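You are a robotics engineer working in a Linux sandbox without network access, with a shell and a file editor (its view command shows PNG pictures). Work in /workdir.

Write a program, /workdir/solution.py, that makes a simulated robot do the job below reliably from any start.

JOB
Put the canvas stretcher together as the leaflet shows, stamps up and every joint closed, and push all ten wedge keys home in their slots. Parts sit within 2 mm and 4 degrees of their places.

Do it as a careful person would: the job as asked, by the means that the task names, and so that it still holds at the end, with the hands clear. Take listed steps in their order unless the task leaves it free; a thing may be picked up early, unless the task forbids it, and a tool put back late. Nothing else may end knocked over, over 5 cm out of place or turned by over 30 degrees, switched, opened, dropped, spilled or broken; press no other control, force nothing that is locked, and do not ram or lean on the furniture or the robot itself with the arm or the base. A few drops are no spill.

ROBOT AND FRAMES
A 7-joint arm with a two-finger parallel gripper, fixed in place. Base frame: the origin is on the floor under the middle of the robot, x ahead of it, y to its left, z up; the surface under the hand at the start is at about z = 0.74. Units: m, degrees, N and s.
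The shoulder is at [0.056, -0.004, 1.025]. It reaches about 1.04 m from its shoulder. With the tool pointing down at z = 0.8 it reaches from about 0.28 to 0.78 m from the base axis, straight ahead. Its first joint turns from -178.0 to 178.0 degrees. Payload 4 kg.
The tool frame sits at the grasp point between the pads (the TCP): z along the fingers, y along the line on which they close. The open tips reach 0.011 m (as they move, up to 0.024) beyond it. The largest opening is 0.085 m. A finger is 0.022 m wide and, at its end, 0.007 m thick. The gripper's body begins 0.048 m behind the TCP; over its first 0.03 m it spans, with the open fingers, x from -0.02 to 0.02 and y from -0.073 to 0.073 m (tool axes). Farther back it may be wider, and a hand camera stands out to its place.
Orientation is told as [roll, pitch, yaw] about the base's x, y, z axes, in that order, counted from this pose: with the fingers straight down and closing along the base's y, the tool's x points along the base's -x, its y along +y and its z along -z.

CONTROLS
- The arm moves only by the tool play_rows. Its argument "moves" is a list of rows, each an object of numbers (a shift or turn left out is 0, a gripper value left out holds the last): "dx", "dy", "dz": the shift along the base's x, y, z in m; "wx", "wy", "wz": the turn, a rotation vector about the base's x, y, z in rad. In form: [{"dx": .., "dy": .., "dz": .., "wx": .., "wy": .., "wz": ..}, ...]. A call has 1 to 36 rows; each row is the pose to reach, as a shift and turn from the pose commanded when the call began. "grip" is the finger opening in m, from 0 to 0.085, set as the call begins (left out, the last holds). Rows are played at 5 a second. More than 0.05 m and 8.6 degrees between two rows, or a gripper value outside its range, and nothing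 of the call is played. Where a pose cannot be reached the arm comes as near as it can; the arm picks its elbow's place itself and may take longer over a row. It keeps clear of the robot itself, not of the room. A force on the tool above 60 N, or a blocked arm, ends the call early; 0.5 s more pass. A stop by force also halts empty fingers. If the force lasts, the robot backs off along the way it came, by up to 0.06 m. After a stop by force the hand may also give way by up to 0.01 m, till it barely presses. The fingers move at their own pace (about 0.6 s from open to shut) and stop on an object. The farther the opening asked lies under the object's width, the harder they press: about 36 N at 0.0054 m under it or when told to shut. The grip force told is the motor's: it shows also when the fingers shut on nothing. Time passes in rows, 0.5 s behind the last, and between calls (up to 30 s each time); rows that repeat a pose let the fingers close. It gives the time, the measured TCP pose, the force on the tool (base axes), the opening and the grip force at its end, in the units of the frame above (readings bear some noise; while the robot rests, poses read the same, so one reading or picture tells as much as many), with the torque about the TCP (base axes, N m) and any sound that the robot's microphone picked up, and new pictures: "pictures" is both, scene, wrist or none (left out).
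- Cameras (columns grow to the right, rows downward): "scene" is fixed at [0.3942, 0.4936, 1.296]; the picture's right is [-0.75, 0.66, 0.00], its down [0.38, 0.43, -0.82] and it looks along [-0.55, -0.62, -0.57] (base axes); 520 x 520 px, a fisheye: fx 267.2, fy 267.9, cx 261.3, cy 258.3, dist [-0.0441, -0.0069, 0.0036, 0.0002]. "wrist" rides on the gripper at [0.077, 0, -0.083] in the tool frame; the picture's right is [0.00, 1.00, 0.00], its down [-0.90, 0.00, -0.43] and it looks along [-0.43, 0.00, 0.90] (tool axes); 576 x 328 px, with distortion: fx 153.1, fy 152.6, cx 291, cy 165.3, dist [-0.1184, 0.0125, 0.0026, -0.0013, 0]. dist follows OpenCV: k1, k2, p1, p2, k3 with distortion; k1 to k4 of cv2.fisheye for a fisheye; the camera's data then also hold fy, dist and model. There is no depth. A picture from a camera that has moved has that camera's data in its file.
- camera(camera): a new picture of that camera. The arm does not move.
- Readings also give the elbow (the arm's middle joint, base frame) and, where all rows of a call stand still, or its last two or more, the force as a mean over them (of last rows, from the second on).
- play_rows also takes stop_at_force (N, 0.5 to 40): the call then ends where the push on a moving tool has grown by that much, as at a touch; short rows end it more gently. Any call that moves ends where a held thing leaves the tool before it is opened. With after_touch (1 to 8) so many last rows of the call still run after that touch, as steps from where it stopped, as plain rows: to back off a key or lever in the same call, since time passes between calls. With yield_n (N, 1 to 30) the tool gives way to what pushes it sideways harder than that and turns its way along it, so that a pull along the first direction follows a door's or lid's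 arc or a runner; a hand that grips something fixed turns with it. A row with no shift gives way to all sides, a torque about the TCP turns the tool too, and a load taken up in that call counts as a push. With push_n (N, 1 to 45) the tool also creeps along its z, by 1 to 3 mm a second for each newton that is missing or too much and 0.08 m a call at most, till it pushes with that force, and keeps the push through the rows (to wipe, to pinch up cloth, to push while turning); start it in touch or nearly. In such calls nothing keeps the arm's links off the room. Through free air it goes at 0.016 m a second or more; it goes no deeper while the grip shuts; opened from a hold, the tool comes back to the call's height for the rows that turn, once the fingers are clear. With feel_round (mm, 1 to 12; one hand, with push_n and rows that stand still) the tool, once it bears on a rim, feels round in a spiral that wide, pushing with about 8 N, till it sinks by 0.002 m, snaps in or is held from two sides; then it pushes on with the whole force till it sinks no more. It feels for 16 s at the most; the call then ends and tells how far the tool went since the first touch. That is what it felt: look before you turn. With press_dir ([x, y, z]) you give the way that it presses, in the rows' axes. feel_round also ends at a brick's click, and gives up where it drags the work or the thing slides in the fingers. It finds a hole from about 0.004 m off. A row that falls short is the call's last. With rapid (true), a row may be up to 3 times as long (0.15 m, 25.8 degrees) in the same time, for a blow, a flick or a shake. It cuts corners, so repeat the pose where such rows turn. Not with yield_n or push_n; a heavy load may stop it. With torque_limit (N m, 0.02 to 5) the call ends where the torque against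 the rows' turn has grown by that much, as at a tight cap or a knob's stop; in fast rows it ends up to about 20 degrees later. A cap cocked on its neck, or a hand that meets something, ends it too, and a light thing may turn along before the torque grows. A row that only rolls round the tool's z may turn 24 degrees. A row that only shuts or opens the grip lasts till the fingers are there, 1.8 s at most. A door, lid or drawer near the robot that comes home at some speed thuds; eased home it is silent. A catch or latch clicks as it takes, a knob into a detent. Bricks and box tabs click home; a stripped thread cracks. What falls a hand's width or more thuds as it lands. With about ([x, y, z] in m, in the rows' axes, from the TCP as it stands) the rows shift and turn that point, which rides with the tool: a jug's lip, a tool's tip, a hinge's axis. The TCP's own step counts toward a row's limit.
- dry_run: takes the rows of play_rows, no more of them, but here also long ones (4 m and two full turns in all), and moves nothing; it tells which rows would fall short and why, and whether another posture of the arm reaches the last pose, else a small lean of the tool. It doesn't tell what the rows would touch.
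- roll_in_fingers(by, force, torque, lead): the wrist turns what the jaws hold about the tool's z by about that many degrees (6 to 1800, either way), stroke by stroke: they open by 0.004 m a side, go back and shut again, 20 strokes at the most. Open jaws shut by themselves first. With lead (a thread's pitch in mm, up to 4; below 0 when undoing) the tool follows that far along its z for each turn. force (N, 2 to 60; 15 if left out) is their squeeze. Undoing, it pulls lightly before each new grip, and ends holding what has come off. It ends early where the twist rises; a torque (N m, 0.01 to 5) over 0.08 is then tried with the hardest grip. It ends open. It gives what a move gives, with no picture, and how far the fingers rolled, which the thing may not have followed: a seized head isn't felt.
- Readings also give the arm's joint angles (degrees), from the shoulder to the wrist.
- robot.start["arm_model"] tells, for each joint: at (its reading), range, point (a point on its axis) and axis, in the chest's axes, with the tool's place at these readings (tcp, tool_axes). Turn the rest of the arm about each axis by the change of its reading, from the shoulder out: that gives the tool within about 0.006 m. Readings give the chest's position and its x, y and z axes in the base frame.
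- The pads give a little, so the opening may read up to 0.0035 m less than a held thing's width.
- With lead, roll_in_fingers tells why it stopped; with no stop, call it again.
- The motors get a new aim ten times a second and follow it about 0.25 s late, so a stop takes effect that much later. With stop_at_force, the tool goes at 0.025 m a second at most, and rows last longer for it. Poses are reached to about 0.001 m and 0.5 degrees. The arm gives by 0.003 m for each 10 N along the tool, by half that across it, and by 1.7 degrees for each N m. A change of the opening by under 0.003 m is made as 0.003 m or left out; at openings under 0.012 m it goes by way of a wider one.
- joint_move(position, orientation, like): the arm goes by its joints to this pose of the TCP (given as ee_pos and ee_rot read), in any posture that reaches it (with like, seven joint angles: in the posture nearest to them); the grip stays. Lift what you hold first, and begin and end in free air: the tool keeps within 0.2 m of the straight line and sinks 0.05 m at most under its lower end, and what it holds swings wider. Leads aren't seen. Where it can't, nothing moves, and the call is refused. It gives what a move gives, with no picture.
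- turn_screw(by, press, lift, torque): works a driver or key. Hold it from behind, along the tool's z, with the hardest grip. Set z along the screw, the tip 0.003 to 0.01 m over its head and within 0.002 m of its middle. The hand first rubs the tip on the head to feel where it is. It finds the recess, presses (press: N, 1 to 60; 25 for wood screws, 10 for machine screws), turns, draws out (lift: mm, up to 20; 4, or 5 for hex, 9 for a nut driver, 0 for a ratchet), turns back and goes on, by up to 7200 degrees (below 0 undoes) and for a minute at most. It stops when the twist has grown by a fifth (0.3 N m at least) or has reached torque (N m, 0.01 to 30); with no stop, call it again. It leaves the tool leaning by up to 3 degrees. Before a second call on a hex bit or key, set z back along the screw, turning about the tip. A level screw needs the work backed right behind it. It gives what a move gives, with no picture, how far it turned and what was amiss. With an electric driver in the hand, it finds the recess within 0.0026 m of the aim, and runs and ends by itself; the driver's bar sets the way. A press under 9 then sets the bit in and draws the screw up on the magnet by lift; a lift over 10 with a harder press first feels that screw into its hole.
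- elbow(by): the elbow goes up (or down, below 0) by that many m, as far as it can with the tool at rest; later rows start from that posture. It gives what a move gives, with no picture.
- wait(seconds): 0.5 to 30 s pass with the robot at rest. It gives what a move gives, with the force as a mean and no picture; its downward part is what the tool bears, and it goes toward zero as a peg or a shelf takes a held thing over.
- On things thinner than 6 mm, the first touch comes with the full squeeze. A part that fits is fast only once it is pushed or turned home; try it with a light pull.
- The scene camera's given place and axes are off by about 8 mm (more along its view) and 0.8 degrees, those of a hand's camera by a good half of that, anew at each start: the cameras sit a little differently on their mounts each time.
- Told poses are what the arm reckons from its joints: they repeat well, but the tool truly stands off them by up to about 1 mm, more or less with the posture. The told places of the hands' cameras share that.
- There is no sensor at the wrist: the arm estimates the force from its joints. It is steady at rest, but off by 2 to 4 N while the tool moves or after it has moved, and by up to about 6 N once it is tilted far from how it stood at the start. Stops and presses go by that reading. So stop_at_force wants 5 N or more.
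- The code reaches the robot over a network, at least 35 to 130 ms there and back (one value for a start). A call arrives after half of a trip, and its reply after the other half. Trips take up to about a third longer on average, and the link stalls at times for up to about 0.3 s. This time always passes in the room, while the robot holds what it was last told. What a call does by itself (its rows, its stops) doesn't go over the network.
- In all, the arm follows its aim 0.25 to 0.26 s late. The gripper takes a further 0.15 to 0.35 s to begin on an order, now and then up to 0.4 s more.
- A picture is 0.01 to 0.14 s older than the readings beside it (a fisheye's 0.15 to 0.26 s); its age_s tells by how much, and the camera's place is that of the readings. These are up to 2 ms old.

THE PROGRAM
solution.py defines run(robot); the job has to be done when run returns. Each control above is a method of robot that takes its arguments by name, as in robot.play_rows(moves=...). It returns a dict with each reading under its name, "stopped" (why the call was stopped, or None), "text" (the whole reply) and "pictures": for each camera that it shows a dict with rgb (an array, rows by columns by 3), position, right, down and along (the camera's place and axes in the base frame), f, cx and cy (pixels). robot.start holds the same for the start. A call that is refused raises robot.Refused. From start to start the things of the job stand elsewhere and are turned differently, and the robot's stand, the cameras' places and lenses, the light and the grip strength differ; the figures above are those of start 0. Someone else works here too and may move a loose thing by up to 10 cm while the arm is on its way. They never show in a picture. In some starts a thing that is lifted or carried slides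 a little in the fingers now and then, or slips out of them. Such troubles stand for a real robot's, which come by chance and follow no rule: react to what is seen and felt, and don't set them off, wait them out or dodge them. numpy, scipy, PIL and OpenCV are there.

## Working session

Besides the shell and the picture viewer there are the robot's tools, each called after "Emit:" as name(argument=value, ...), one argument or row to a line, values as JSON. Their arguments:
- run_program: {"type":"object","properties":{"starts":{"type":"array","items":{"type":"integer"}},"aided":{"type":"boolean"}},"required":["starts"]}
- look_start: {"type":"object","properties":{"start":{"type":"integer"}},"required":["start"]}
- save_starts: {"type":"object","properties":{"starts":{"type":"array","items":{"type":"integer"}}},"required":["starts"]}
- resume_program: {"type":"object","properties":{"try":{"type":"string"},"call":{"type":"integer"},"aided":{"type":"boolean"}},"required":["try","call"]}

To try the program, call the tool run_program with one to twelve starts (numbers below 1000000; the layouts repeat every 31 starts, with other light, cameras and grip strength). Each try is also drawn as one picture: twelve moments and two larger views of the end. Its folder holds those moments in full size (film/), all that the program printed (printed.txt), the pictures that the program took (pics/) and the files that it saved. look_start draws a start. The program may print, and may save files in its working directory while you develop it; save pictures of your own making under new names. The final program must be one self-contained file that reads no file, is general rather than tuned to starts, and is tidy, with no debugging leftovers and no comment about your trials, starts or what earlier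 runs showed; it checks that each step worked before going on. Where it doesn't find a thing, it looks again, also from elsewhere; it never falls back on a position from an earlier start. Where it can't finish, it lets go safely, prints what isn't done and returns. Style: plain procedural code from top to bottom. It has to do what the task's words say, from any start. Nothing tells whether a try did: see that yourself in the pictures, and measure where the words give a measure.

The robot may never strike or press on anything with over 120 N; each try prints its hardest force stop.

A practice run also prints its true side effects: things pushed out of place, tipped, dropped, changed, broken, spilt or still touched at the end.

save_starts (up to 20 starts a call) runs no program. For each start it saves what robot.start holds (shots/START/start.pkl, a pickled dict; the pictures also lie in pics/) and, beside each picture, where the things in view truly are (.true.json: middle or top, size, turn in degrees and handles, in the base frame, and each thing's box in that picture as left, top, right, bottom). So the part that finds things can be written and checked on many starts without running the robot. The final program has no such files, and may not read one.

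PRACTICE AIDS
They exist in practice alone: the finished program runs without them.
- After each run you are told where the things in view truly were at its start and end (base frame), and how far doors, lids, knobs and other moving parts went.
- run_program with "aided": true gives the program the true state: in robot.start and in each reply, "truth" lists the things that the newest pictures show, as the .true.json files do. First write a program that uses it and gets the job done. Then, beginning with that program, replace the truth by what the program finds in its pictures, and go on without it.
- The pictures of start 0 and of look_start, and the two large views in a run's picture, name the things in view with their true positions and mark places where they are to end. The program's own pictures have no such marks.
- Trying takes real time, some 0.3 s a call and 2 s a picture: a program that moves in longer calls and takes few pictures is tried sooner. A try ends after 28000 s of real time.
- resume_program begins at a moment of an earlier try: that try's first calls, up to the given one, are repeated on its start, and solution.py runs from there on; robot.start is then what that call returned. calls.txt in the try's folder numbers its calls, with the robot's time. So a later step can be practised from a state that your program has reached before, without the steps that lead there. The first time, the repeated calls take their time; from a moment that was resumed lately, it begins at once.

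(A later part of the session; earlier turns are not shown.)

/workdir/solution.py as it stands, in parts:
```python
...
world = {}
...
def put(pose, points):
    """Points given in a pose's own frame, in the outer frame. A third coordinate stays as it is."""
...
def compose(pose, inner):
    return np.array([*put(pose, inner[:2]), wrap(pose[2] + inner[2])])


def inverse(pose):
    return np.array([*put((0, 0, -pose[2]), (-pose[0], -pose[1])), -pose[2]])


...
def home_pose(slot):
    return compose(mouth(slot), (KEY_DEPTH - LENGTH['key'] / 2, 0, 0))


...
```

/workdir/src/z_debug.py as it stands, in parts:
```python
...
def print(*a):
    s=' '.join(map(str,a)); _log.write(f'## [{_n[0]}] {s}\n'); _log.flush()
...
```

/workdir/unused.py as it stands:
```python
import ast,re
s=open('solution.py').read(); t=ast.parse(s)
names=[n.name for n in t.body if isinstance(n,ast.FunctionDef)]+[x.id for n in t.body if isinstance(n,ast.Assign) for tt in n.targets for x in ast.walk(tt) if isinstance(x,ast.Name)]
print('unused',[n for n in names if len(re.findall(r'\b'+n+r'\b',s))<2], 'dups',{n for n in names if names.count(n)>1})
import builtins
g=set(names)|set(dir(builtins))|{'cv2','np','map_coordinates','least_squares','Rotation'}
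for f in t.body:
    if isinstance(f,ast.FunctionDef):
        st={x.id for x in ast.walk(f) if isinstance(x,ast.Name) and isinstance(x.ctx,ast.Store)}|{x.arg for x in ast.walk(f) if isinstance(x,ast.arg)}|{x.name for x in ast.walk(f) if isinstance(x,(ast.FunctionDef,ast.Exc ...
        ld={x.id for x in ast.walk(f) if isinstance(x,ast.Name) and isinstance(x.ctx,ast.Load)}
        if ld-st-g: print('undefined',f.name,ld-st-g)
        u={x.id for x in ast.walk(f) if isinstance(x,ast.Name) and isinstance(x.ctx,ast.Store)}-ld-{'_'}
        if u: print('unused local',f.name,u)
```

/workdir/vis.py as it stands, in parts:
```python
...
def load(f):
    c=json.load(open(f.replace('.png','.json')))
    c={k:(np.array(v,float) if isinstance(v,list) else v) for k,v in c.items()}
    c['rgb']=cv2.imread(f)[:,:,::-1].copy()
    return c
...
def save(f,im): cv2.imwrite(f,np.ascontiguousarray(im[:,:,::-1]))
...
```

View /workdir/runs/044_start2003/film.png

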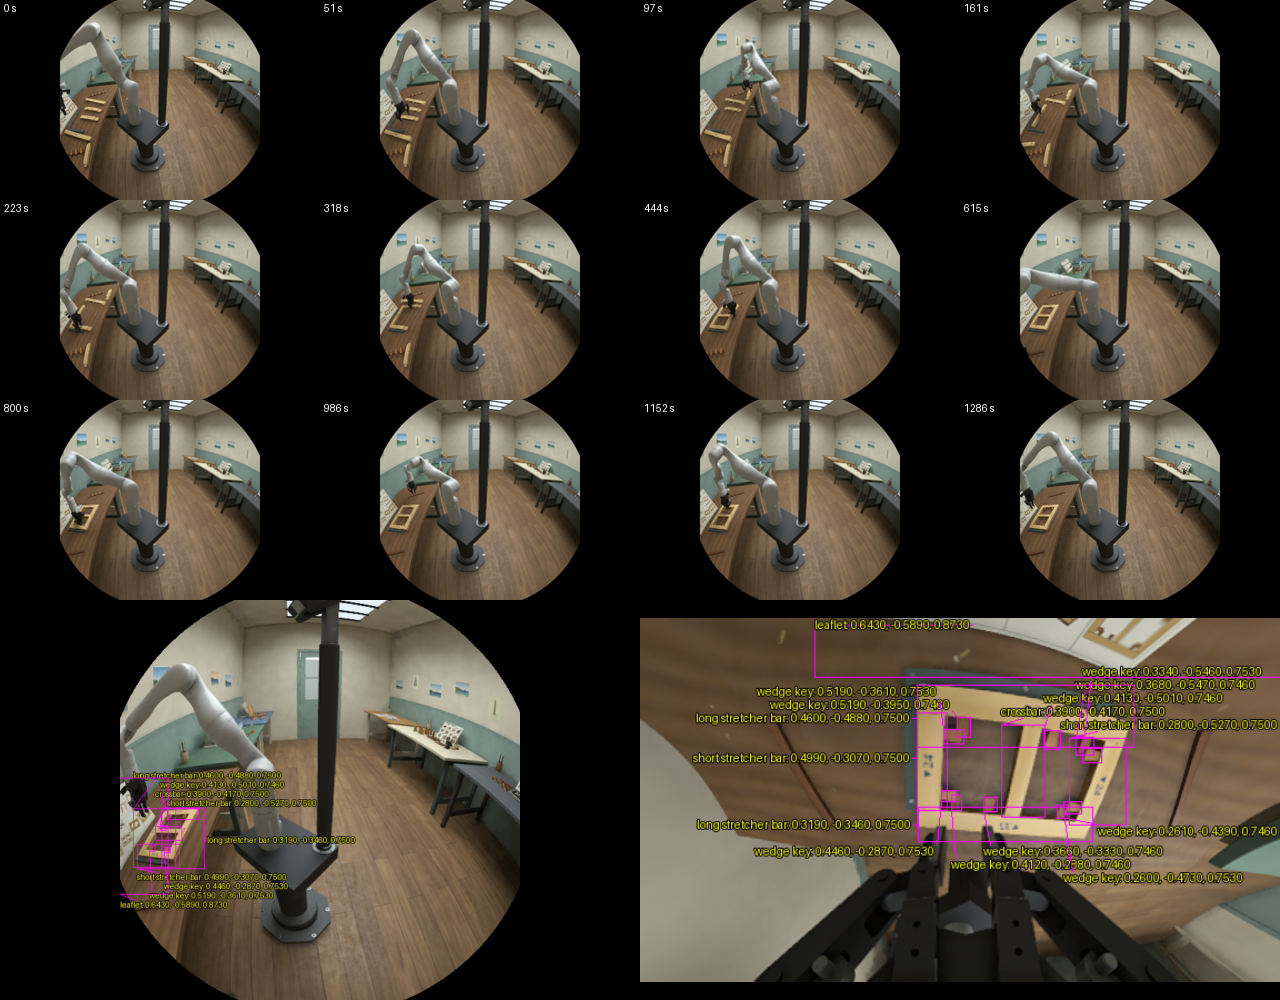

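```bash
cd /workdir; cat > verify.py <<'E'
import sys,numpy as np
import solution as S
# each line: start | bars (x,y,yaw) short,short,cross,long,long | keys (x,y,z,yaw)
def check(name,bars,keys):
    B=np.array(bars,float); K=np.array(keys,float); c=B[:,:2].mean(0)
    best=None
    for a in np.radians(np.arange(-2,2.01,0.05)+B[4,2]):
        loc=S.put(S.inverse((*c,a)),B[:,:2]); want=np.array([(.155*np.sign(loc[0,0]),0),(.155*np.sign(loc[1,0]),0),(0,0),(0,.1*np.sign(loc[3,1])),(0,.1*np.sign(loc[4,1]))])
        e=np.linalg.norm(loc-want,axis=1)
        if best is None or (e**2).sum()<best[0]: best=((e**2).sum(),a,e)
    _,a,e=best
    P={'far':(0,.1,0),'near':(0,-.1,np.pi),'left':(-.155,0,np.pi/2),'right':(.155,0,-np.pi/2)}
    res=[]
    for flip in (0,np.pi):
        S.world['placed']={n:{'pose':S.compose((*c,a+flip),p)} for n,p in P.items()}
        for sg in (1,-1):
            out=[]
            for s in S.SLOTS:
                s=(s[0],s[1]*(sg if s[0]=='near' else 1),s[2]); h=S.home_pose(s)
                k=min(K,key=lambda k:np.hypot(*(k[:2]-h[:2]))+abs(k[2]-0.742-s[2]))
                out.append((np.hypot(*(k[:2]-h[:2]))*1000,abs((k[3]-np.degrees(h[2])+90)%180-90),abs(k[2]-0.742-s[2])*1000))
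            res.append(np.max(out,0))
    r=min(res,key=lambda r:r[0])
    print(name,'bars max %.1f mm | keys n=%d max %.1f mm %.1f deg dz %.1f'%(e.max()*1000,len(K),*r))
for line in open(sys.argv[1]):
    if line.strip():
        n,b,k=line.split('|'); f=lambda t:[[float(x) for x in p.split()] for p in t.split(';')]
        check(n,f(b),f(k))
E
cat > e044.txt <<'E'
1501|.499 -.166 -45;.28 -.386 135;.39 -.276 135;.319 -.205 45;.46 -.346 -135|.26 -.298 .746 45;.519 -.254 .746 -135;.412 -.146 .746 46;.413 -.36 .746 -135;.446 -.146 .753 -45;.368 -.405 .746 -135;.333 -.406 .753 135;.366 -.192 .746 44;.259 -.332 .753 135;.519 -.219 .753 -45
2003|.28 -.527 135;.499 -.307 -45;.39 -.417 -45;.319 -.346 45;.46 -.488 -135|.519 -.395 .746 -136;.366 -.333 .746 45;.413 -.501 .746 -135;.446 -.287 .753 -45;.368 -.547 .746 -135;.519 -.361 .753 -44;.261 -.439 .746 45;.334 -.546 .753 136;.412 -.288 .746 46;.26 -.473 .753 134
2505|.393 -.272 -45;.174 -.491 135;.283 -.382 -45;.213 -.311 45;.354 -.452 -135|.413 -.36 .746 -134;.262 -.511 .746 -135;.307 -.466 .746 -134;.154 -.404 .746 45;.261 -.298 .746 45;.306 -.253 .746 45;.34 -.252 .753 -44;.413 -.326 .753 -45;.228 -.511 .753 136;.154 -.438 .753 135
3007|.57 -.237 -45;.351 -.456 135;.46 -.346 -45;.39 -.276 45;.531 -.417 -135|.59 -.325 .746 -135;.484 -.431 .746 -135;.439 -.476 .746 -136;.331 -.368 .746 45;.437 -.262 .746 45;.482 -.217 .746 45;.59 -.29 .753 -46;.517 -.217 .753 -45;.331 -.403 .753 135;.405 -.475 .753 135
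3510|.499 -.308 -45;.28 -.527 135;.39 -.417 -45;.319 -.347 45;.46 -.488 -135|.519 -.395 .746 -134;.368 -.546 .746 -135;.413 -.502 .746 -135;.26 -.439 .746 45;.367 -.333 .746 45;.412 -.288 .746 45;.446 -.288 .753 -45;.519 -.361 .753 -46;.334 -.546 .753 136;.26 -.473 .753 135
E
python verify.py e044.txt
```

```text
1501 bars max 0.6 mm | keys n=10 max 1.1 mm 89.9 deg dz 0.0
2003 bars max 0.5 mm | keys n=10 max 1.0 mm 90.0 deg dz 0.0
2505 bars max 0.6 mm | keys n=10 max 1.4 mm 90.0 deg dz 0.0
3007 bars max 0.6 mm | keys n=10 max 1.2 mm 90.0 deg dz 0.0
3510 bars max 0.6 mm | keys n=10 max 1.1 mm 90.0 deg dz 0.0
```

Emit:
run_program(
  starts=[4028,4535,5024,5522,6020,6515],
)

```text
start 4028: the program ran to its end; ended at 1057 s after 781 calls; force stops 0; side effects: none; picture: runs/045_start4028/film.png
truly, at the start (base frame, m): short stretcher bar middle [0.456, -0.281, 0.75], turned -118.0 degrees; short stretcher bar middle [0.183, -0.813, 0.75], turned -47.0 degrees; crossbar middle [0.461, -0.107, 0.75], turned -127.0 degrees; long stretcher bar middle [0.311, -0.585, 0.75], turned 130.0 degrees; wedge key middle [0.639, -0.045, 0.751], turned 112.0 degrees; wedge key middle [0.092, -0.532, 0.751], turned -44.0 degrees; wedge key middle [0.658, -0.093, 0.751], turned 112.0 degrees; wedge key middle [0.13, -0.568, 0.751], turned -44.0 degrees; wedge key middle [0.678, -0.141, 0.751], turned 112.0 degrees; wedge key middle [0.167, -0.604, 0.751], turned -44.0 degrees; wedge key middle [0.697, -0.19, 0.751], turned 112.0 degrees; wedge key middle [0.205, -0.64, 0.751], turned -44.0 degrees; wedge key middle [0.717, -0.238, 0.751], turned 112.0 degrees; wedge key middle [0.242, -0.676, 0.751], turned -44.0 degrees; long stretcher bar middle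 [0.53, -0.417, 0.75], turned -135.0 degrees; key rest middle [0.68, -0.14, 0.744], turned -158.0 degrees
truly, at the end (base frame, m): short stretcher bar middle [0.351, -0.456, 0.75], turned 135.0 degrees; short stretcher bar middle [0.57, -0.237, 0.75], turned -45.0 degrees; crossbar middle [0.46, -0.347, 0.75], turned 135.0 degrees; long stretcher bar middle [0.39, -0.276, 0.75], turned 45.0 degrees; wedge key middle [0.438, -0.476, 0.746], turned -135.0 degrees; wedge key middle [0.59, -0.324, 0.746], turned -135.0 degrees; wedge key middle [0.331, -0.368, 0.746], turned 45.0 degrees; wedge key middle [0.484, -0.431, 0.746], turned -136.0 degrees; wedge key middle [0.482, -0.217, 0.746], turned 45.0 degrees; wedge key middle [0.437, -0.263, 0.746], turned 45.0 degrees; wedge key middle [0.59, -0.291, 0.753], turned -45.0 degrees; wedge key middle [0.517, -0.217, 0.753], turned -44.0 degrees; wedge key middle [0.404, -0.476, 0.753], turned 135.0 degrees; wedge key middle [0.331, -0.403, 0.753], turned 135.0 degrees; long stretcher bar middle [0.531, -0.417, 0.75], turned -135.0 degrees; key rest middle [0.681, -0.141, 0.744], turned -158.0 degrees
first long bar: in the corner
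right bar: -0.4 mm short of its place
laying a cross bar aside
left bar: -1.7 mm short of its place
middle bar: -1.3 mm short of its place
second long bar: -0.5 mm short of its place
frame: the worst bar is 0.6 mm from its place
key 1
key 2
key 3
key 4
  the key does not go in
key 5
key 6
  the key does not go in
frame: the worst bar is 0.5 mm from its place
  a key in the near bar is 1.3 mm short of home and 0.8 degrees askew
key 7
key 8
key 9
  a key in the right bar is 1.8 mm short of home and -0.1 degrees askew
key 10
frame: the worst bar is 0.6 mm from its place
  a key in the right bar is 1.2 mm short of home and -1.6 degrees askew
done: the frame is closed and all ten keys are home

start 4535: the program ran to its end; ended at 1152 s after 840 calls; force stops 0; side effects: none; picture: runs/045_start4535/film.png
truly, at the start (base frame, m): short stretcher bar middle [0.379, -0.322, 0.75], turned 91.0 degrees; short stretcher bar middle [0.219, -0.654, 0.75], turned -52.0 degrees; crossbar middle [0.607, -0.068, 0.75], turned 111.0 degrees; long stretcher bar middle [0.244, -0.531, 0.75], turned 142.0 degrees; wedge key middle [0.015, -0.66, 0.751], turned -35.0 degrees; wedge key middle [0.058, -0.69, 0.751], turned -35.0 degrees; wedge key middle [0.1, -0.72, 0.751], turned -35.0 degrees; wedge key middle [0.143, -0.75, 0.751], turned -35.0 degrees; wedge key middle [0.186, -0.78, 0.751], turned -35.0 degrees; long stretcher bar middle [0.495, -0.452, 0.75], turned -135.0 degrees; key rest middle [0.099, -0.722, 0.744], turned -125.0 degrees
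truly, at the end (base frame, m): short stretcher bar middle [0.535, -0.272, 0.75], turned -45.0 degrees; short stretcher bar middle [0.316, -0.491, 0.75], turned 135.0 degrees; crossbar middle [0.425, -0.382, 0.75], turned 135.0 degrees; long stretcher bar middle [0.354, -0.311, 0.75], turned 45.0 degrees; wedge key middle [0.555, -0.36, 0.746], turned -135.0 degrees; wedge key middle [0.296, -0.404, 0.746], turned 45.0 degrees; wedge key middle [0.449, -0.466, 0.746], turned -135.0 degrees; wedge key middle [0.447, -0.253, 0.746], turned 45.0 degrees; wedge key middle [0.404, -0.511, 0.746], turned -135.0 degrees; wedge key middle [0.481, -0.252, 0.753], turned -44.0 degrees; wedge key middle [0.402, -0.298, 0.746], turned 45.0 degrees; wedge key middle [0.369, -0.511, 0.753], turned 135.0 degrees; wedge key middle [0.555, -0.326, 0.753], turned -45.0 degrees; wedge key middle [0.296, -0.438, 0.753], turned 134.0 degrees; long stretcher bar middle [0.496, -0.452, 0.75], turned -135.0 degrees; leaflet middle [0.597, -0.673, 0.873], turned -131.0 degrees
laying a long bar aside
first long bar: in the corner
  the bar has been moved
right bar: 0.4 mm short of its place
left bar: -0.9 mm short of its place
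middle bar: -1.2 mm short of its place
second long bar: -0.3 mm short of its place
frame: the worst bar is 0.5 mm from its place
key 1
key 2
  stopped: stopped in row 7: the held thing left the tool; the commanded pose is now the measured one
  the key has slipped out
key 3
key 4
  a key in the near bar is 1.7 mm short of home and 0.2 degrees askew
key 5
  the key does not go in
frame: the worst bar is 0.5 mm from its place
key 6
key 7
  the key does not go in
key 8
key 9
key 10
frame: the worst bar is 0.7 mm from its place
done: the frame is closed and all ten keys are home

start 5024: the program ran to its end; ended at 1198 s after 848 calls; force stops 0; side effects: none; picture: runs/045_start5024/film.png
truly, at the start (base frame, m): short stretcher bar middle [0.205, 0.71, 0.75], turned 42.0 degrees; short stretcher bar middle [0.886, -0.126, 0.75], turned 41.0 degrees; crossbar middle [0.265, 0.45, 0.75], turned 69.0 degrees; long stretcher bar middle [0.519, 0.119, 0.75], turned -16.0 degrees; wedge key middle [0.157, 0.551, 0.751], turned -146.0 degrees; wedge key middle [0.635, -0.077, 0.751], turned 11.0 degrees; wedge key middle [0.2, 0.58, 0.751], turned -146.0 degrees; wedge key middle [0.687, -0.068, 0.751], turned 11.0 degrees; wedge key middle [0.244, 0.609, 0.751], turned -146.0 degrees; wedge key middle [0.738, -0.058, 0.751], turned 11.0 degrees; wedge key middle [0.287, 0.638, 0.751], turned -146.0 degrees; wedge key middle [0.789, -0.048, 0.751], turned 11.0 degrees; wedge key middle [0.33, 0.667, 0.751], turned -146.0 degrees; wedge key middle [0.84, -0.039, 0.751], turned 11.0 degrees; long stretcher bar middle [0.558, 0.318, 0.75], turned -45.0 degrees
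truly, at the end (base frame, m): short stretcher bar middle [0.378, 0.358, 0.75], turned 45.0 degrees; short stretcher bar middle [0.597, 0.139, 0.75], turned -135.0 degrees; crossbar middle [0.488, 0.248, 0.75], turned 45.0 degrees; long stretcher bar middle [0.417, 0.178, 0.75], turned 135.0 degrees; wedge key middle [0.466, 0.377, 0.746], turned -43.0 degrees; wedge key middle [0.572, 0.272, 0.746], turned -45.0 degrees; wedge key middle [0.617, 0.226, 0.746], turned -44.0 degrees; wedge key middle [0.51, 0.119, 0.746], turned 135.0 degrees; wedge key middle [0.404, 0.225, 0.746], turned 135.0 degrees; wedge key middle [0.358, 0.305, 0.753], turned 45.0 degrees; wedge key middle [0.359, 0.271, 0.746], turned 136.0 degrees; wedge key middle [0.617, 0.193, 0.753], turned -135.0 degrees; wedge key middle [0.432, 0.378, 0.753], turned 46.0 degrees; wedge key middle [0.544, 0.119, 0.753], turned -135.0 degrees; long stretcher bar middle [0.558, 0.319, 0.75], turned -45.0 degrees; leaflet middle [0.764, 0.35, 0.873], turned -52.0 degrees
first long bar: in the corner
left bar: -0.6 mm short of its place
laying a long bar aside
  stopped: stopped in row 2: the held thing left the tool; the commanded pose is now the measured one
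  the bar has slipped out
laying a short bar aside
  the bar has been moved
right bar: -0.1 mm short of its place
middle bar: -0.3 mm short of its place
second long bar: -0.1 mm short of its place
frame: the worst bar is 0.5 mm from its place
key 1
key 2
key 3
key 4
  a key in the near bar is 2.0 mm short of home and -0.5 degrees askew
key 5
key 6
frame: the worst bar is 0.4 mm from its place
  a key in the far bar is 0.6 mm short of home and 2.7 degrees askew
key 7
  the key has slipped out
key 8
key 9
  a key in the right bar is 1.8 mm short of home and -0.4 degrees askew
key 10
  a key in the right bar is 2.4 mm short of home and -0.9 degrees askew
frame: the worst bar is 0.6 mm from its place
done: the frame is closed and all ten keys are home

start 5522: the program ran to its end; ended at 1100 s after 780 calls; force stops 0; side effects: none; picture: runs/045_start5522/film.png
truly, at the start (base frame, m): short stretcher bar middle [0.499, -0.093, 0.75], turned -48.0 degrees; short stretcher bar middle [0.166, -0.605, 0.75], turned -49.0 degrees; crossbar middle [0.52, -0.005, 0.75], turned -41.0 degrees; long stretcher bar middle [0.184, -0.435, 0.75], turned 133.0 degrees; wedge key middle [0.583, 0.107, 0.751], turned 132.0 degrees; wedge key middle [-0.002, -0.633, 0.751], turned -37.0 degrees; wedge key middle [0.618, 0.068, 0.751], turned 132.0 degrees; wedge key middle [0.04, -0.664, 0.751], turned -37.0 degrees; wedge key middle [0.652, 0.03, 0.751], turned 132.0 degrees; wedge key middle [0.081, -0.696, 0.751], turned -37.0 degrees; wedge key middle [0.687, -0.009, 0.751], turned 132.0 degrees; wedge key middle [0.123, -0.727, 0.751], turned -37.0 degrees; wedge key middle [0.721, -0.048, 0.751], turned 132.0 degrees; wedge key middle [0.164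, -0.759, 0.751], turned -37.0 degrees; long stretcher bar middle [0.364, -0.297, 0.75], turned 11.0 degrees; leaflet middle [0.503, -0.573, 0.873], turned -138.0 degrees
truly, at the end (base frame, m): short stretcher bar middle [0.464, -0.202, 0.75], turned -45.0 degrees; short stretcher bar middle [0.245, -0.421, 0.75], turned 135.0 degrees; crossbar middle [0.354, -0.311, 0.75], turned -45.0 degrees; long stretcher bar middle [0.284, -0.241, 0.75], turned 45.0 degrees; wedge key middle [0.484, -0.289, 0.746], turned -136.0 degrees; wedge key middle [0.331, -0.227, 0.746], turned 45.0 degrees; wedge key middle [0.378, -0.396, 0.746], turned -135.0 degrees; wedge key middle [0.41, -0.182, 0.753], turned -44.0 degrees; wedge key middle [0.333, -0.441, 0.746], turned -135.0 degrees; wedge key middle [0.484, -0.255, 0.753], turned -44.0 degrees; wedge key middle [0.226, -0.333, 0.746], turned 45.0 degrees; wedge key middle [0.298, -0.44, 0.753], turned 136.0 degrees; wedge key middle [0.376, -0.182, 0.746], turned 45.0 degrees; wedge key middle [0.225, -0.367, 0.753], turned 135.0 degrees; long stretcher bar middle [0.425, -0.382, 0.75], turned -135.0 degrees; leaflet middle [0.503, -0.573, 0.873], turned -138.0 degrees
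laying a long bar aside
first long bar: in the corner
left bar: -1.4 mm short of its place
right bar: 0.7 mm short of its place
  the bar has been moved
middle bar: -0.5 mm short of its place
second long bar: 0.6 mm short of its place
frame: the worst bar is 0.4 mm from its place
key 1
key 2
key 3
key 4
key 5
  a key in the near bar is 9.2 mm short of home and -0.4 degrees askew
key 6
frame: the worst bar is 0.5 mm from its place
  a key in the near bar is 1.3 mm short of home and -0.4 degrees askew
key 7
  stopped: stopped in row 15: the held thing left the tool; the commanded pose is now the measured one
  the key has slipped out
key 8
key 9
key 10
frame: the worst bar is 0.4 mm from its place
done: the frame is closed and all ten keys are home

start 6020: the program ran to its end; ended at 1249 s after 883 calls; force stops 0; side effects: none; picture: runs/045_start6020/film.png
truly, at the start (base frame, m): short stretcher bar middle [0.544, -0.134, 0.75], turned -65.0 degrees; short stretcher bar middle [0.027, -0.554, 0.75], turned -47.0 degrees; crossbar middle [0.342, -0.184, 0.75], turned -65.0 degrees; long stretcher bar middle [0.118, -0.487, 0.75], turned 135.0 degrees; wedge key middle [0.608, -0.028, 0.751], turned 154.0 degrees; wedge key middle [-0.005, -0.63, 0.751], turned -54.0 degrees; wedge key middle [0.655, -0.051, 0.751], turned 154.0 degrees; wedge key middle [0.025, -0.672, 0.751], turned -54.0 degrees; wedge key middle [0.701, -0.074, 0.751], turned 154.0 degrees; wedge key middle [0.056, -0.714, 0.751], turned -54.0 degrees; wedge key middle [0.748, -0.097, 0.751], turned 154.0 degrees; wedge key middle [0.087, -0.756, 0.751], turned -54.0 degrees; wedge key middle [0.795, -0.12, 0.751], turned 154.0 degrees; wedge key middle [0.117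, -0.799, 0.751], turned -54.0 degrees; long stretcher bar middle [0.232, -0.361, 0.75], turned -3.0 degrees; leaflet middle [0.468, -0.63, 0.873], turned -134.0 degrees
truly, at the end (base frame, m): short stretcher bar middle [0.429, -0.237, 0.75], turned -45.0 degrees; short stretcher bar middle [0.209, -0.456, 0.75], turned 135.0 degrees; crossbar middle [0.319, -0.347, 0.75], turned -45.0 degrees; long stretcher bar middle [0.248, -0.276, 0.75], turned 45.0 degrees; wedge key middle [0.448, -0.325, 0.746], turned -135.0 degrees; wedge key middle [0.297, -0.476, 0.746], turned -135.0 degrees; wedge key middle [0.342, -0.431, 0.746], turned -134.0 degrees; wedge key middle [0.295, -0.262, 0.746], turned 45.0 degrees; wedge key middle [0.19, -0.369, 0.746], turned -135.0 degrees; wedge key middle [0.375, -0.217, 0.753], turned -44.0 degrees; wedge key middle [0.34, -0.217, 0.746], turned 45.0 degrees; wedge key middle [0.263, -0.476, 0.753], turned 135.0 degrees; wedge key middle [0.448, -0.29, 0.753], turned -46.0 degrees; wedge key middle [0.189, -0.403, 0.753], turned 135.0 degrees; long stretcher bar middle [0.39, -0.417, 0.75], turned -135.0 degrees; leaflet middle [0.468, -0.63, 0.873], turned -134.0 degrees
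laying a long bar aside
first long bar: in the corner
right bar: -0.2 mm short of its place
laying a cross bar aside
  stopped: stopped in row 3: the held thing left the tool; the commanded pose is now the measured one
  the bar has slipped out
  the bar has been moved
left bar: 0.1 mm short of its place
middle bar: -0.9 mm short of its place
second long bar: -0.3 mm short of its place
frame: the worst bar is 0.4 mm from its place
key 1
key 2
key 3
key 4
  stopped: stopped in row 10: the held thing left the tool; the commanded pose is now the measured one
  the key has slipped out
  tipping the key over
  a key in the near bar is 2.8 mm short of home and -0.5 degrees askew
key 5
  stopped: stopped in row 11: the held thing left the tool; the commanded pose is now the measured one
  the key has slipped out
key 6
frame: the worst bar is 0.7 mm from its place
  a key in the near bar is 10.3 mm short of home and -1.1 degrees askew
  a key in the near bar is 1.5 mm short of home and -0.5 degrees askew
key 7
key 8
key 9
key 10
done: the frame is closed and all ten keys are home

start 6515: the program ran to its end; ended at 1152 s after 827 calls; force stops 0; side effects: none; picture: runs/045_start6515/film.png
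truly, at the start (base frame, m): short stretcher bar middle [0.454, 0.568, 0.75], turned -179.0 degrees; short stretcher bar middle [0.385, -0.245, 0.75], turned 174.0 degrees; crossbar middle [0.321, 0.14, 0.75], turned 90.0 degrees; long stretcher bar middle [0.48, -0.467, 0.75], turned -18.0 degrees; wedge key middle [0.23, 0.335, 0.751], turned -163.0 degrees; wedge key middle [0.231, -0.315, 0.751], turned -8.0 degrees; wedge key middle [0.28, 0.351, 0.751], turned -163.0 degrees; wedge key middle [0.283, -0.322, 0.751], turned -8.0 degrees; wedge key middle [0.329, 0.366, 0.751], turned -163.0 degrees; wedge key middle [0.334, -0.329, 0.751], turned -8.0 degrees; wedge key middle [0.379, 0.382, 0.751], turned -163.0 degrees; wedge key middle [0.386, -0.336, 0.751], turned -8.0 degrees; wedge key middle [0.429, 0.397, 0.751], turned -163.0 degrees; wedge key middle [0.437, -0.343, 0.751], turned -8.0 degrees; long stretcher bar middle [0.486, 0.05, 0.75], turned -91.0 degrees; key rest middle [0.334, -0.332, 0.744], turned -98.0 degrees
truly, at the end (base frame, m): short stretcher bar middle [0.421, 0.235, 0.75], turned 0.0 degrees; short stretcher bar middle [0.42, -0.075, 0.75], turned -180.0 degrees; crossbar middle [0.421, 0.08, 0.75], turned 0.0 degrees; long stretcher bar middle [0.32, 0.08, 0.75], turned 90.0 degrees; wedge key middle [0.497, 0.037, 0.746], turned -89.0 degrees; wedge key middle [0.497, 0.187, 0.746], turned -90.0 degrees; wedge key middle [0.344, -0.026, 0.746], turned 90.0 degrees; wedge key middle [0.497, -0.026, 0.746], turned -90.0 degrees; wedge key middle [0.345, 0.187, 0.746], turned 89.0 degrees; wedge key middle [0.345, 0.124, 0.746], turned 90.0 degrees; wedge key middle [0.472, 0.212, 0.753], turned 0.0 degrees; wedge key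 middle [0.369, 0.212, 0.753], turned 1.0 degrees; wedge key middle [0.368, -0.051, 0.753], turned -180.0 degrees; wedge key middle [0.472, -0.051, 0.753], turned -180.0 degrees; long stretcher bar middle [0.52, 0.08, 0.75], turned -90.0 degrees; key rest middle [0.328, 0.369, 0.744], turned -73.0 degrees
first long bar: in the corner
right bar: -0.1 mm short of its place
laying a cross bar aside
left bar: -1.1 mm short of its place
middle bar: -0.6 mm short of its place
  stopped: stopped in row 3: the held thing left the tool; the commanded pose is now the measured one
  the bar has slipped out
second long bar: -0.5 mm short of its place
frame: the worst bar is 0.8 mm from its place
key 1
key 2
key 3
key 4
key 5
key 6
  the key does not go in
frame: the worst bar is 0.5 mm from its place
key 7
key 8
key 9
key 10
frame: the worst bar is 0.5 mm from its place
  a key in the right bar is 1.0 mm short of home and 1.1 degrees askew
done: the frame is closed and all ten keys are home
```

```bash
cd /workdir; cmp solution.py final_v4.py && cmp solution.py runs/045_start6515/solution.py && echo same
sed -i 's/abs((k\[3\]-np.degrees(h\[2\])+90)%180-90)/abs((k[3]-np.degrees(h[2]))%180-90)/' verify.py
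cat > e045.txt <<'E'
4028|.351 -.456 135;.57 -.237 -45;.46 -.347 135;.39 -.276 45;.531 -.417 -135|.438 -.476 .746 -135;.59 -.324 .746 -135;.331 -.368 .746 45;.484 -.431 .746 -136;.482 -.217 .746 45;.437 -.263 .746 45;.59 -.291 .753 -45;.517 -.217 .753 -44;.404 -.476 .753 135;.331 -.403 .753 135
4535|.535 -.272 -45;.316 -.491 135;.425 -.382 135;.354 -.311 45;.496 -.452 -135|.555 -.36 .746 -135;.296 -.404 .746 45;.449 -.466 .746 -135;.447 -.253 .746 45;.404 -.511 .746 -135;.481 -.252 .753 -44;.402 -.298 .746 45;.369 -.511 .753 135;.555 -.326 .753 -45;.296 -.438 .753 134
5024|.378 .358 45;.597 .139 -135;.488 .248 45;.417 .178 135;.558 .319 -45|.466 .377 .746 -43;.572 .272 .746 -45;.617 .226 .746 -44;.51 .119 .746 135;.404 .225 .746 135;.358 .305 .753 45;.359 .271 .746 136;.617 .193 .753 -135;.432 .378 .753 46;.544 .119 .753 -135
5522|.464 -.202 -45;.245 -.421 135;.354 -.311 -45;.284 -.241 45;.425 -.382 -135|.484 -.289 .746 -136;.331 -.227 .746 45;.378 -.396 .746 -135;.41 -.182 .753 -44;.333 -.441 .746 -135;.484 -.255 .753 -44;.226 -.333 .746 45;.298 -.44 .753 136;.376 -.182 .746 45;.225 -.367 .753 135
6020|.429 -.237 -45;.209 -.456 135;.319 -.347 -45;.248 -.276 45;.39 -.417 -135|.448 -.325 .746 -135;.297 -.476 .746 -135;.342 -.431 .746 -134;.295 -.262 .746 45;.19 -.369 .746 -135;.375 -.217 .753 -44;.34 -.217 .746 45;.263 -.476 .753 135;.448 -.29 .753 -46;.189 -.403 .753 135
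6515|.421 .235 0;.42 -.075 -180;.421 .08 0;.32 .08 90;.52 .08 -90|.497 .037 .746 -89;.497 .187 .746 -90;.344 -.026 .746 90;.497 -.026 .746 -90;.345 .187 .746 89;.345 .124 .746 90;.472 .212 .753 0;.369 .212 .753 1;.368 -.051 .753 -180;.472 -.051 .753 -180
E
python verify.py e044.txt; python verify.py e045.txt
for d in runs/044_* runs/045_*; do echo $d bar $(grep -c 'bar has slipped' $d/printed.txt) key $(grep -c 'key has slipped' $d/printed.txt) thud $(grep -ci thud $d/calls.txt); done
python - <<'E'
import glob
from PIL import Image,ImageDraw
ds=sorted(glob.glob('runs/044_*')+glob.glob('runs/045_*'))
W,H=480,273
im=Image.new('RGB',(W*3,H*4))
import json,os,numpy as np
for i,d in enumerate(ds):
    fs=sorted(glob.glob(d+'/pics/*wrist.png'),key=lambda f:int(os.path.basename(f).split('_')[0]))
    pick=fs[-1]
    for f in reversed(fs):
        try: z=json.load(open(f[:-4]+'.json')); z=z.get('position',z.get('pos'))[2]
        except Exception as e: break
        if z>1.0: pick=f; break
    t=Image.open(pick).convert('RGB').crop((128,30,448,212)).resize((W,H),Image.LANCZOS); ImageDraw.Draw(t).text((4,4),d[9:]+' '+os.path.basename(pick)+' of '+os.path.basename(fs[-1]),fill='white')
    im.paste(t,(W*(i%3),H*(i//3)))
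im.save('v/ends.png')
E
```

```text
same
1501 bars max 0.6 mm | keys n=10 max 1.1 mm 1.1 deg dz 0.0
2003 bars max 0.5 mm | keys n=10 max 1.0 mm 1.1 deg dz 0.0
2505 bars max 0.6 mm | keys n=10 max 1.4 mm 1.0 deg dz 0.0
3007 bars max 0.6 mm | keys n=10 max 1.2 mm 1.0 deg dz 0.0
3510 bars max 0.6 mm | keys n=10 max 1.1 mm 1.0 deg dz 0.0
4028 bars max 0.6 mm | keys n=10 max 0.9 mm 1.0 deg dz 0.0
4535 bars max 0.4 mm | keys n=10 max 1.1 mm 1.1 deg dz 0.0
5024 bars max 0.6 mm | keys n=10 max 1.3 mm 2.0 deg dz 0.0
5522 bars max 0.6 mm | keys n=10 max 1.2 mm 1.0 deg dz 0.0
6020 bars max 0.5 mm | keys n=10 max 1.0 mm 1.1 deg dz 0.0
6515 bars max 0.6 mm | keys n=10 max 1.3 mm 1.1 deg dz 0.0
runs/044_start1501 bar 1 key 1 thud 0
runs/044_start2003 bar 1 key 1 thud 0
runs/044_start2505 bar 0 key 0 thud 0
runs/044_start3007 bar 0 key 0 thud 0
runs/044_start3510 bar 0 key 0 thud 0
runs/045_start4028 bar 0 key 0 thud 0
runs/045_start4535 bar 0 key 1 thud 0
runs/045_start5024 bar 1 key 1 thud 0
runs/045_start5522 bar 0 key 1 thud 0
runs/045_start6020 bar 1 key 2 thud 0
runs/045_start6515 bar 1 key 0 thud 0
```

View /workdir/v/ends.png

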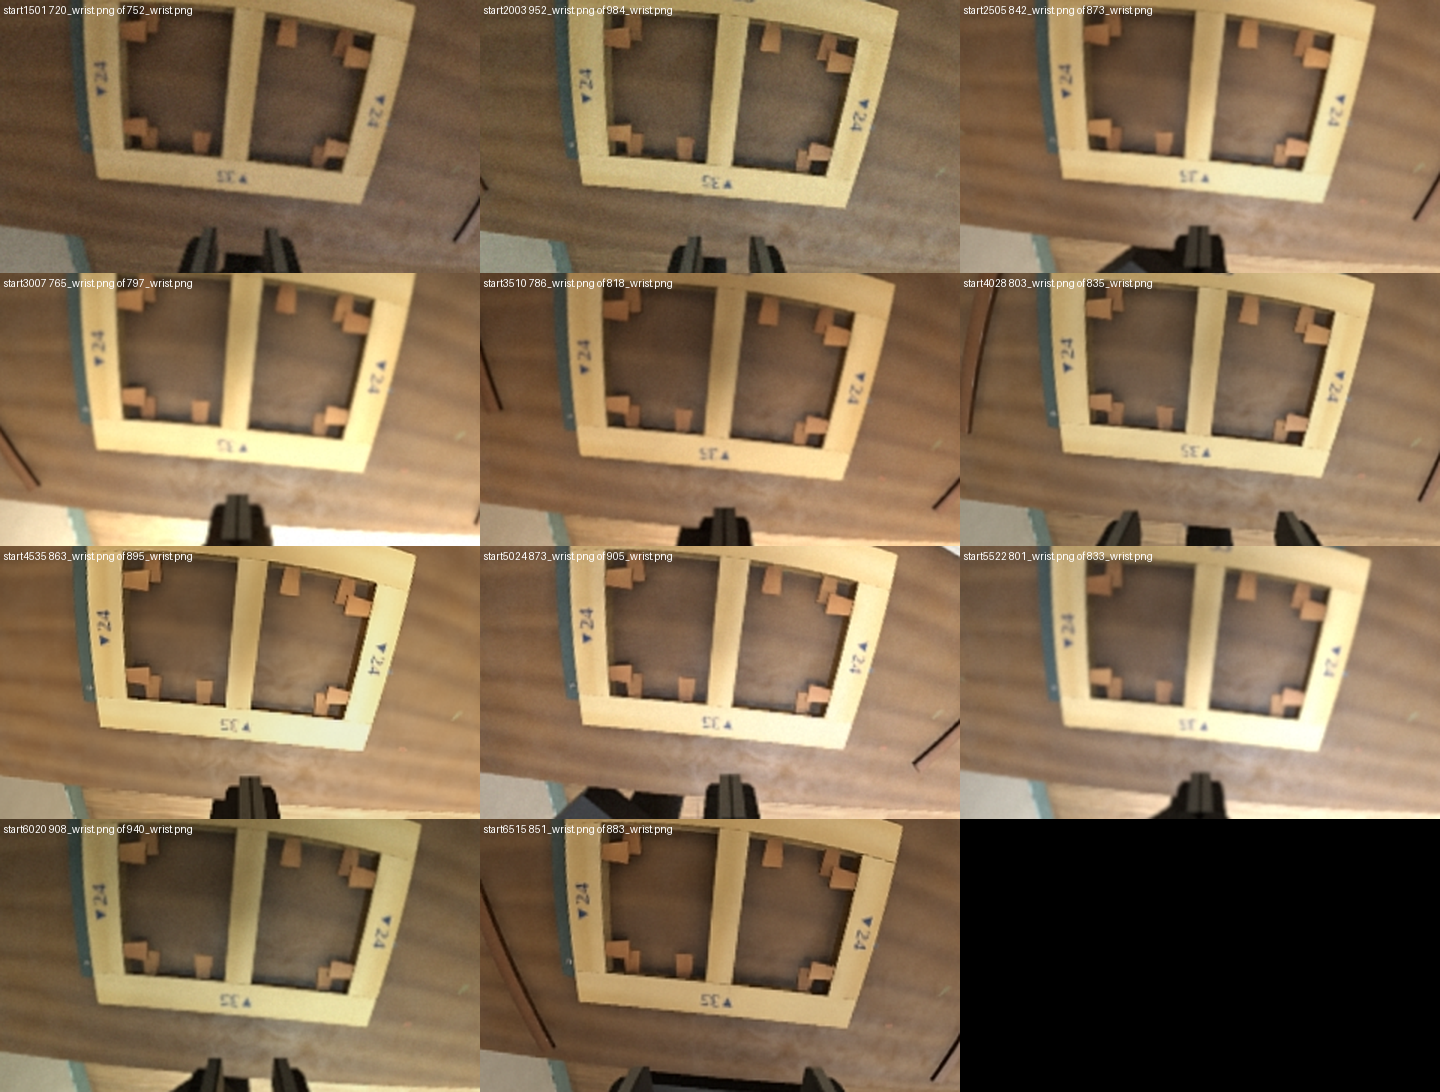

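```bash
cd /workdir; python - <<'E'
import glob,json,os
from PIL import Image,ImageDraw
ds=sorted(glob.glob('runs/044_*')+glob.glob('runs/045_*'))
im=Image.new('RGB',(1200,480))
for i,d in enumerate(ds):
    fs=sorted(glob.glob(d+'/pics/*wrist.png'),key=lambda f:int(os.path.basename(f).split('_')[0]))
    pick=next(f for f in reversed(fs) if json.load(open(f[:-4]+'.json'))['position'][2]>1.0)
    t=Image.open(pick).convert('RGB').crop((200,0,400,60)).resize((400,120),Image.LANCZOS); ImageDraw.Draw(t).text((4,4),d[9:],fill='red')
    im.paste(t,(400*(i%3),120*(i//3)))
im.save('v/far.png')
E
grep -nE "open\(|pickle|truth|debug|TODO|aided|start [0-9]|trial|import " solution.py; grep -n '#' solution.py | grep -v '# -----' | head; python unused.py; wc -l solution.py; cmp solution.py runs/044_start1501/solution.py && echo unchanged
```

```text
7:import cv2
8:import numpy as np
9:from scipy.ndimage import map_coordinates
10:from scipy.optimize import least_squares
11:from scipy.spatial.transform import Rotation
unused [] dups set()
2111 solution.py
unchanged
```

View /workdir/v/far.png

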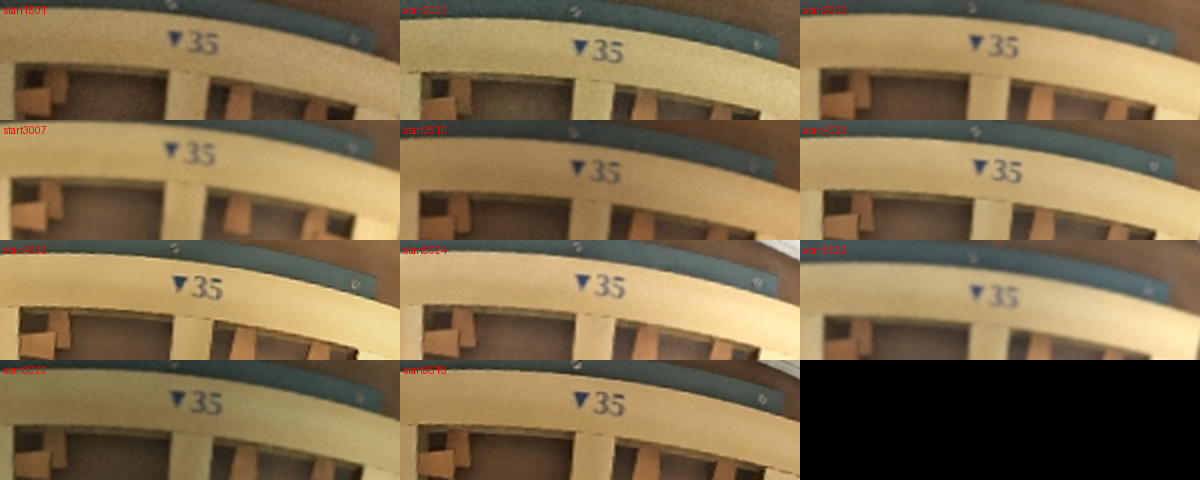

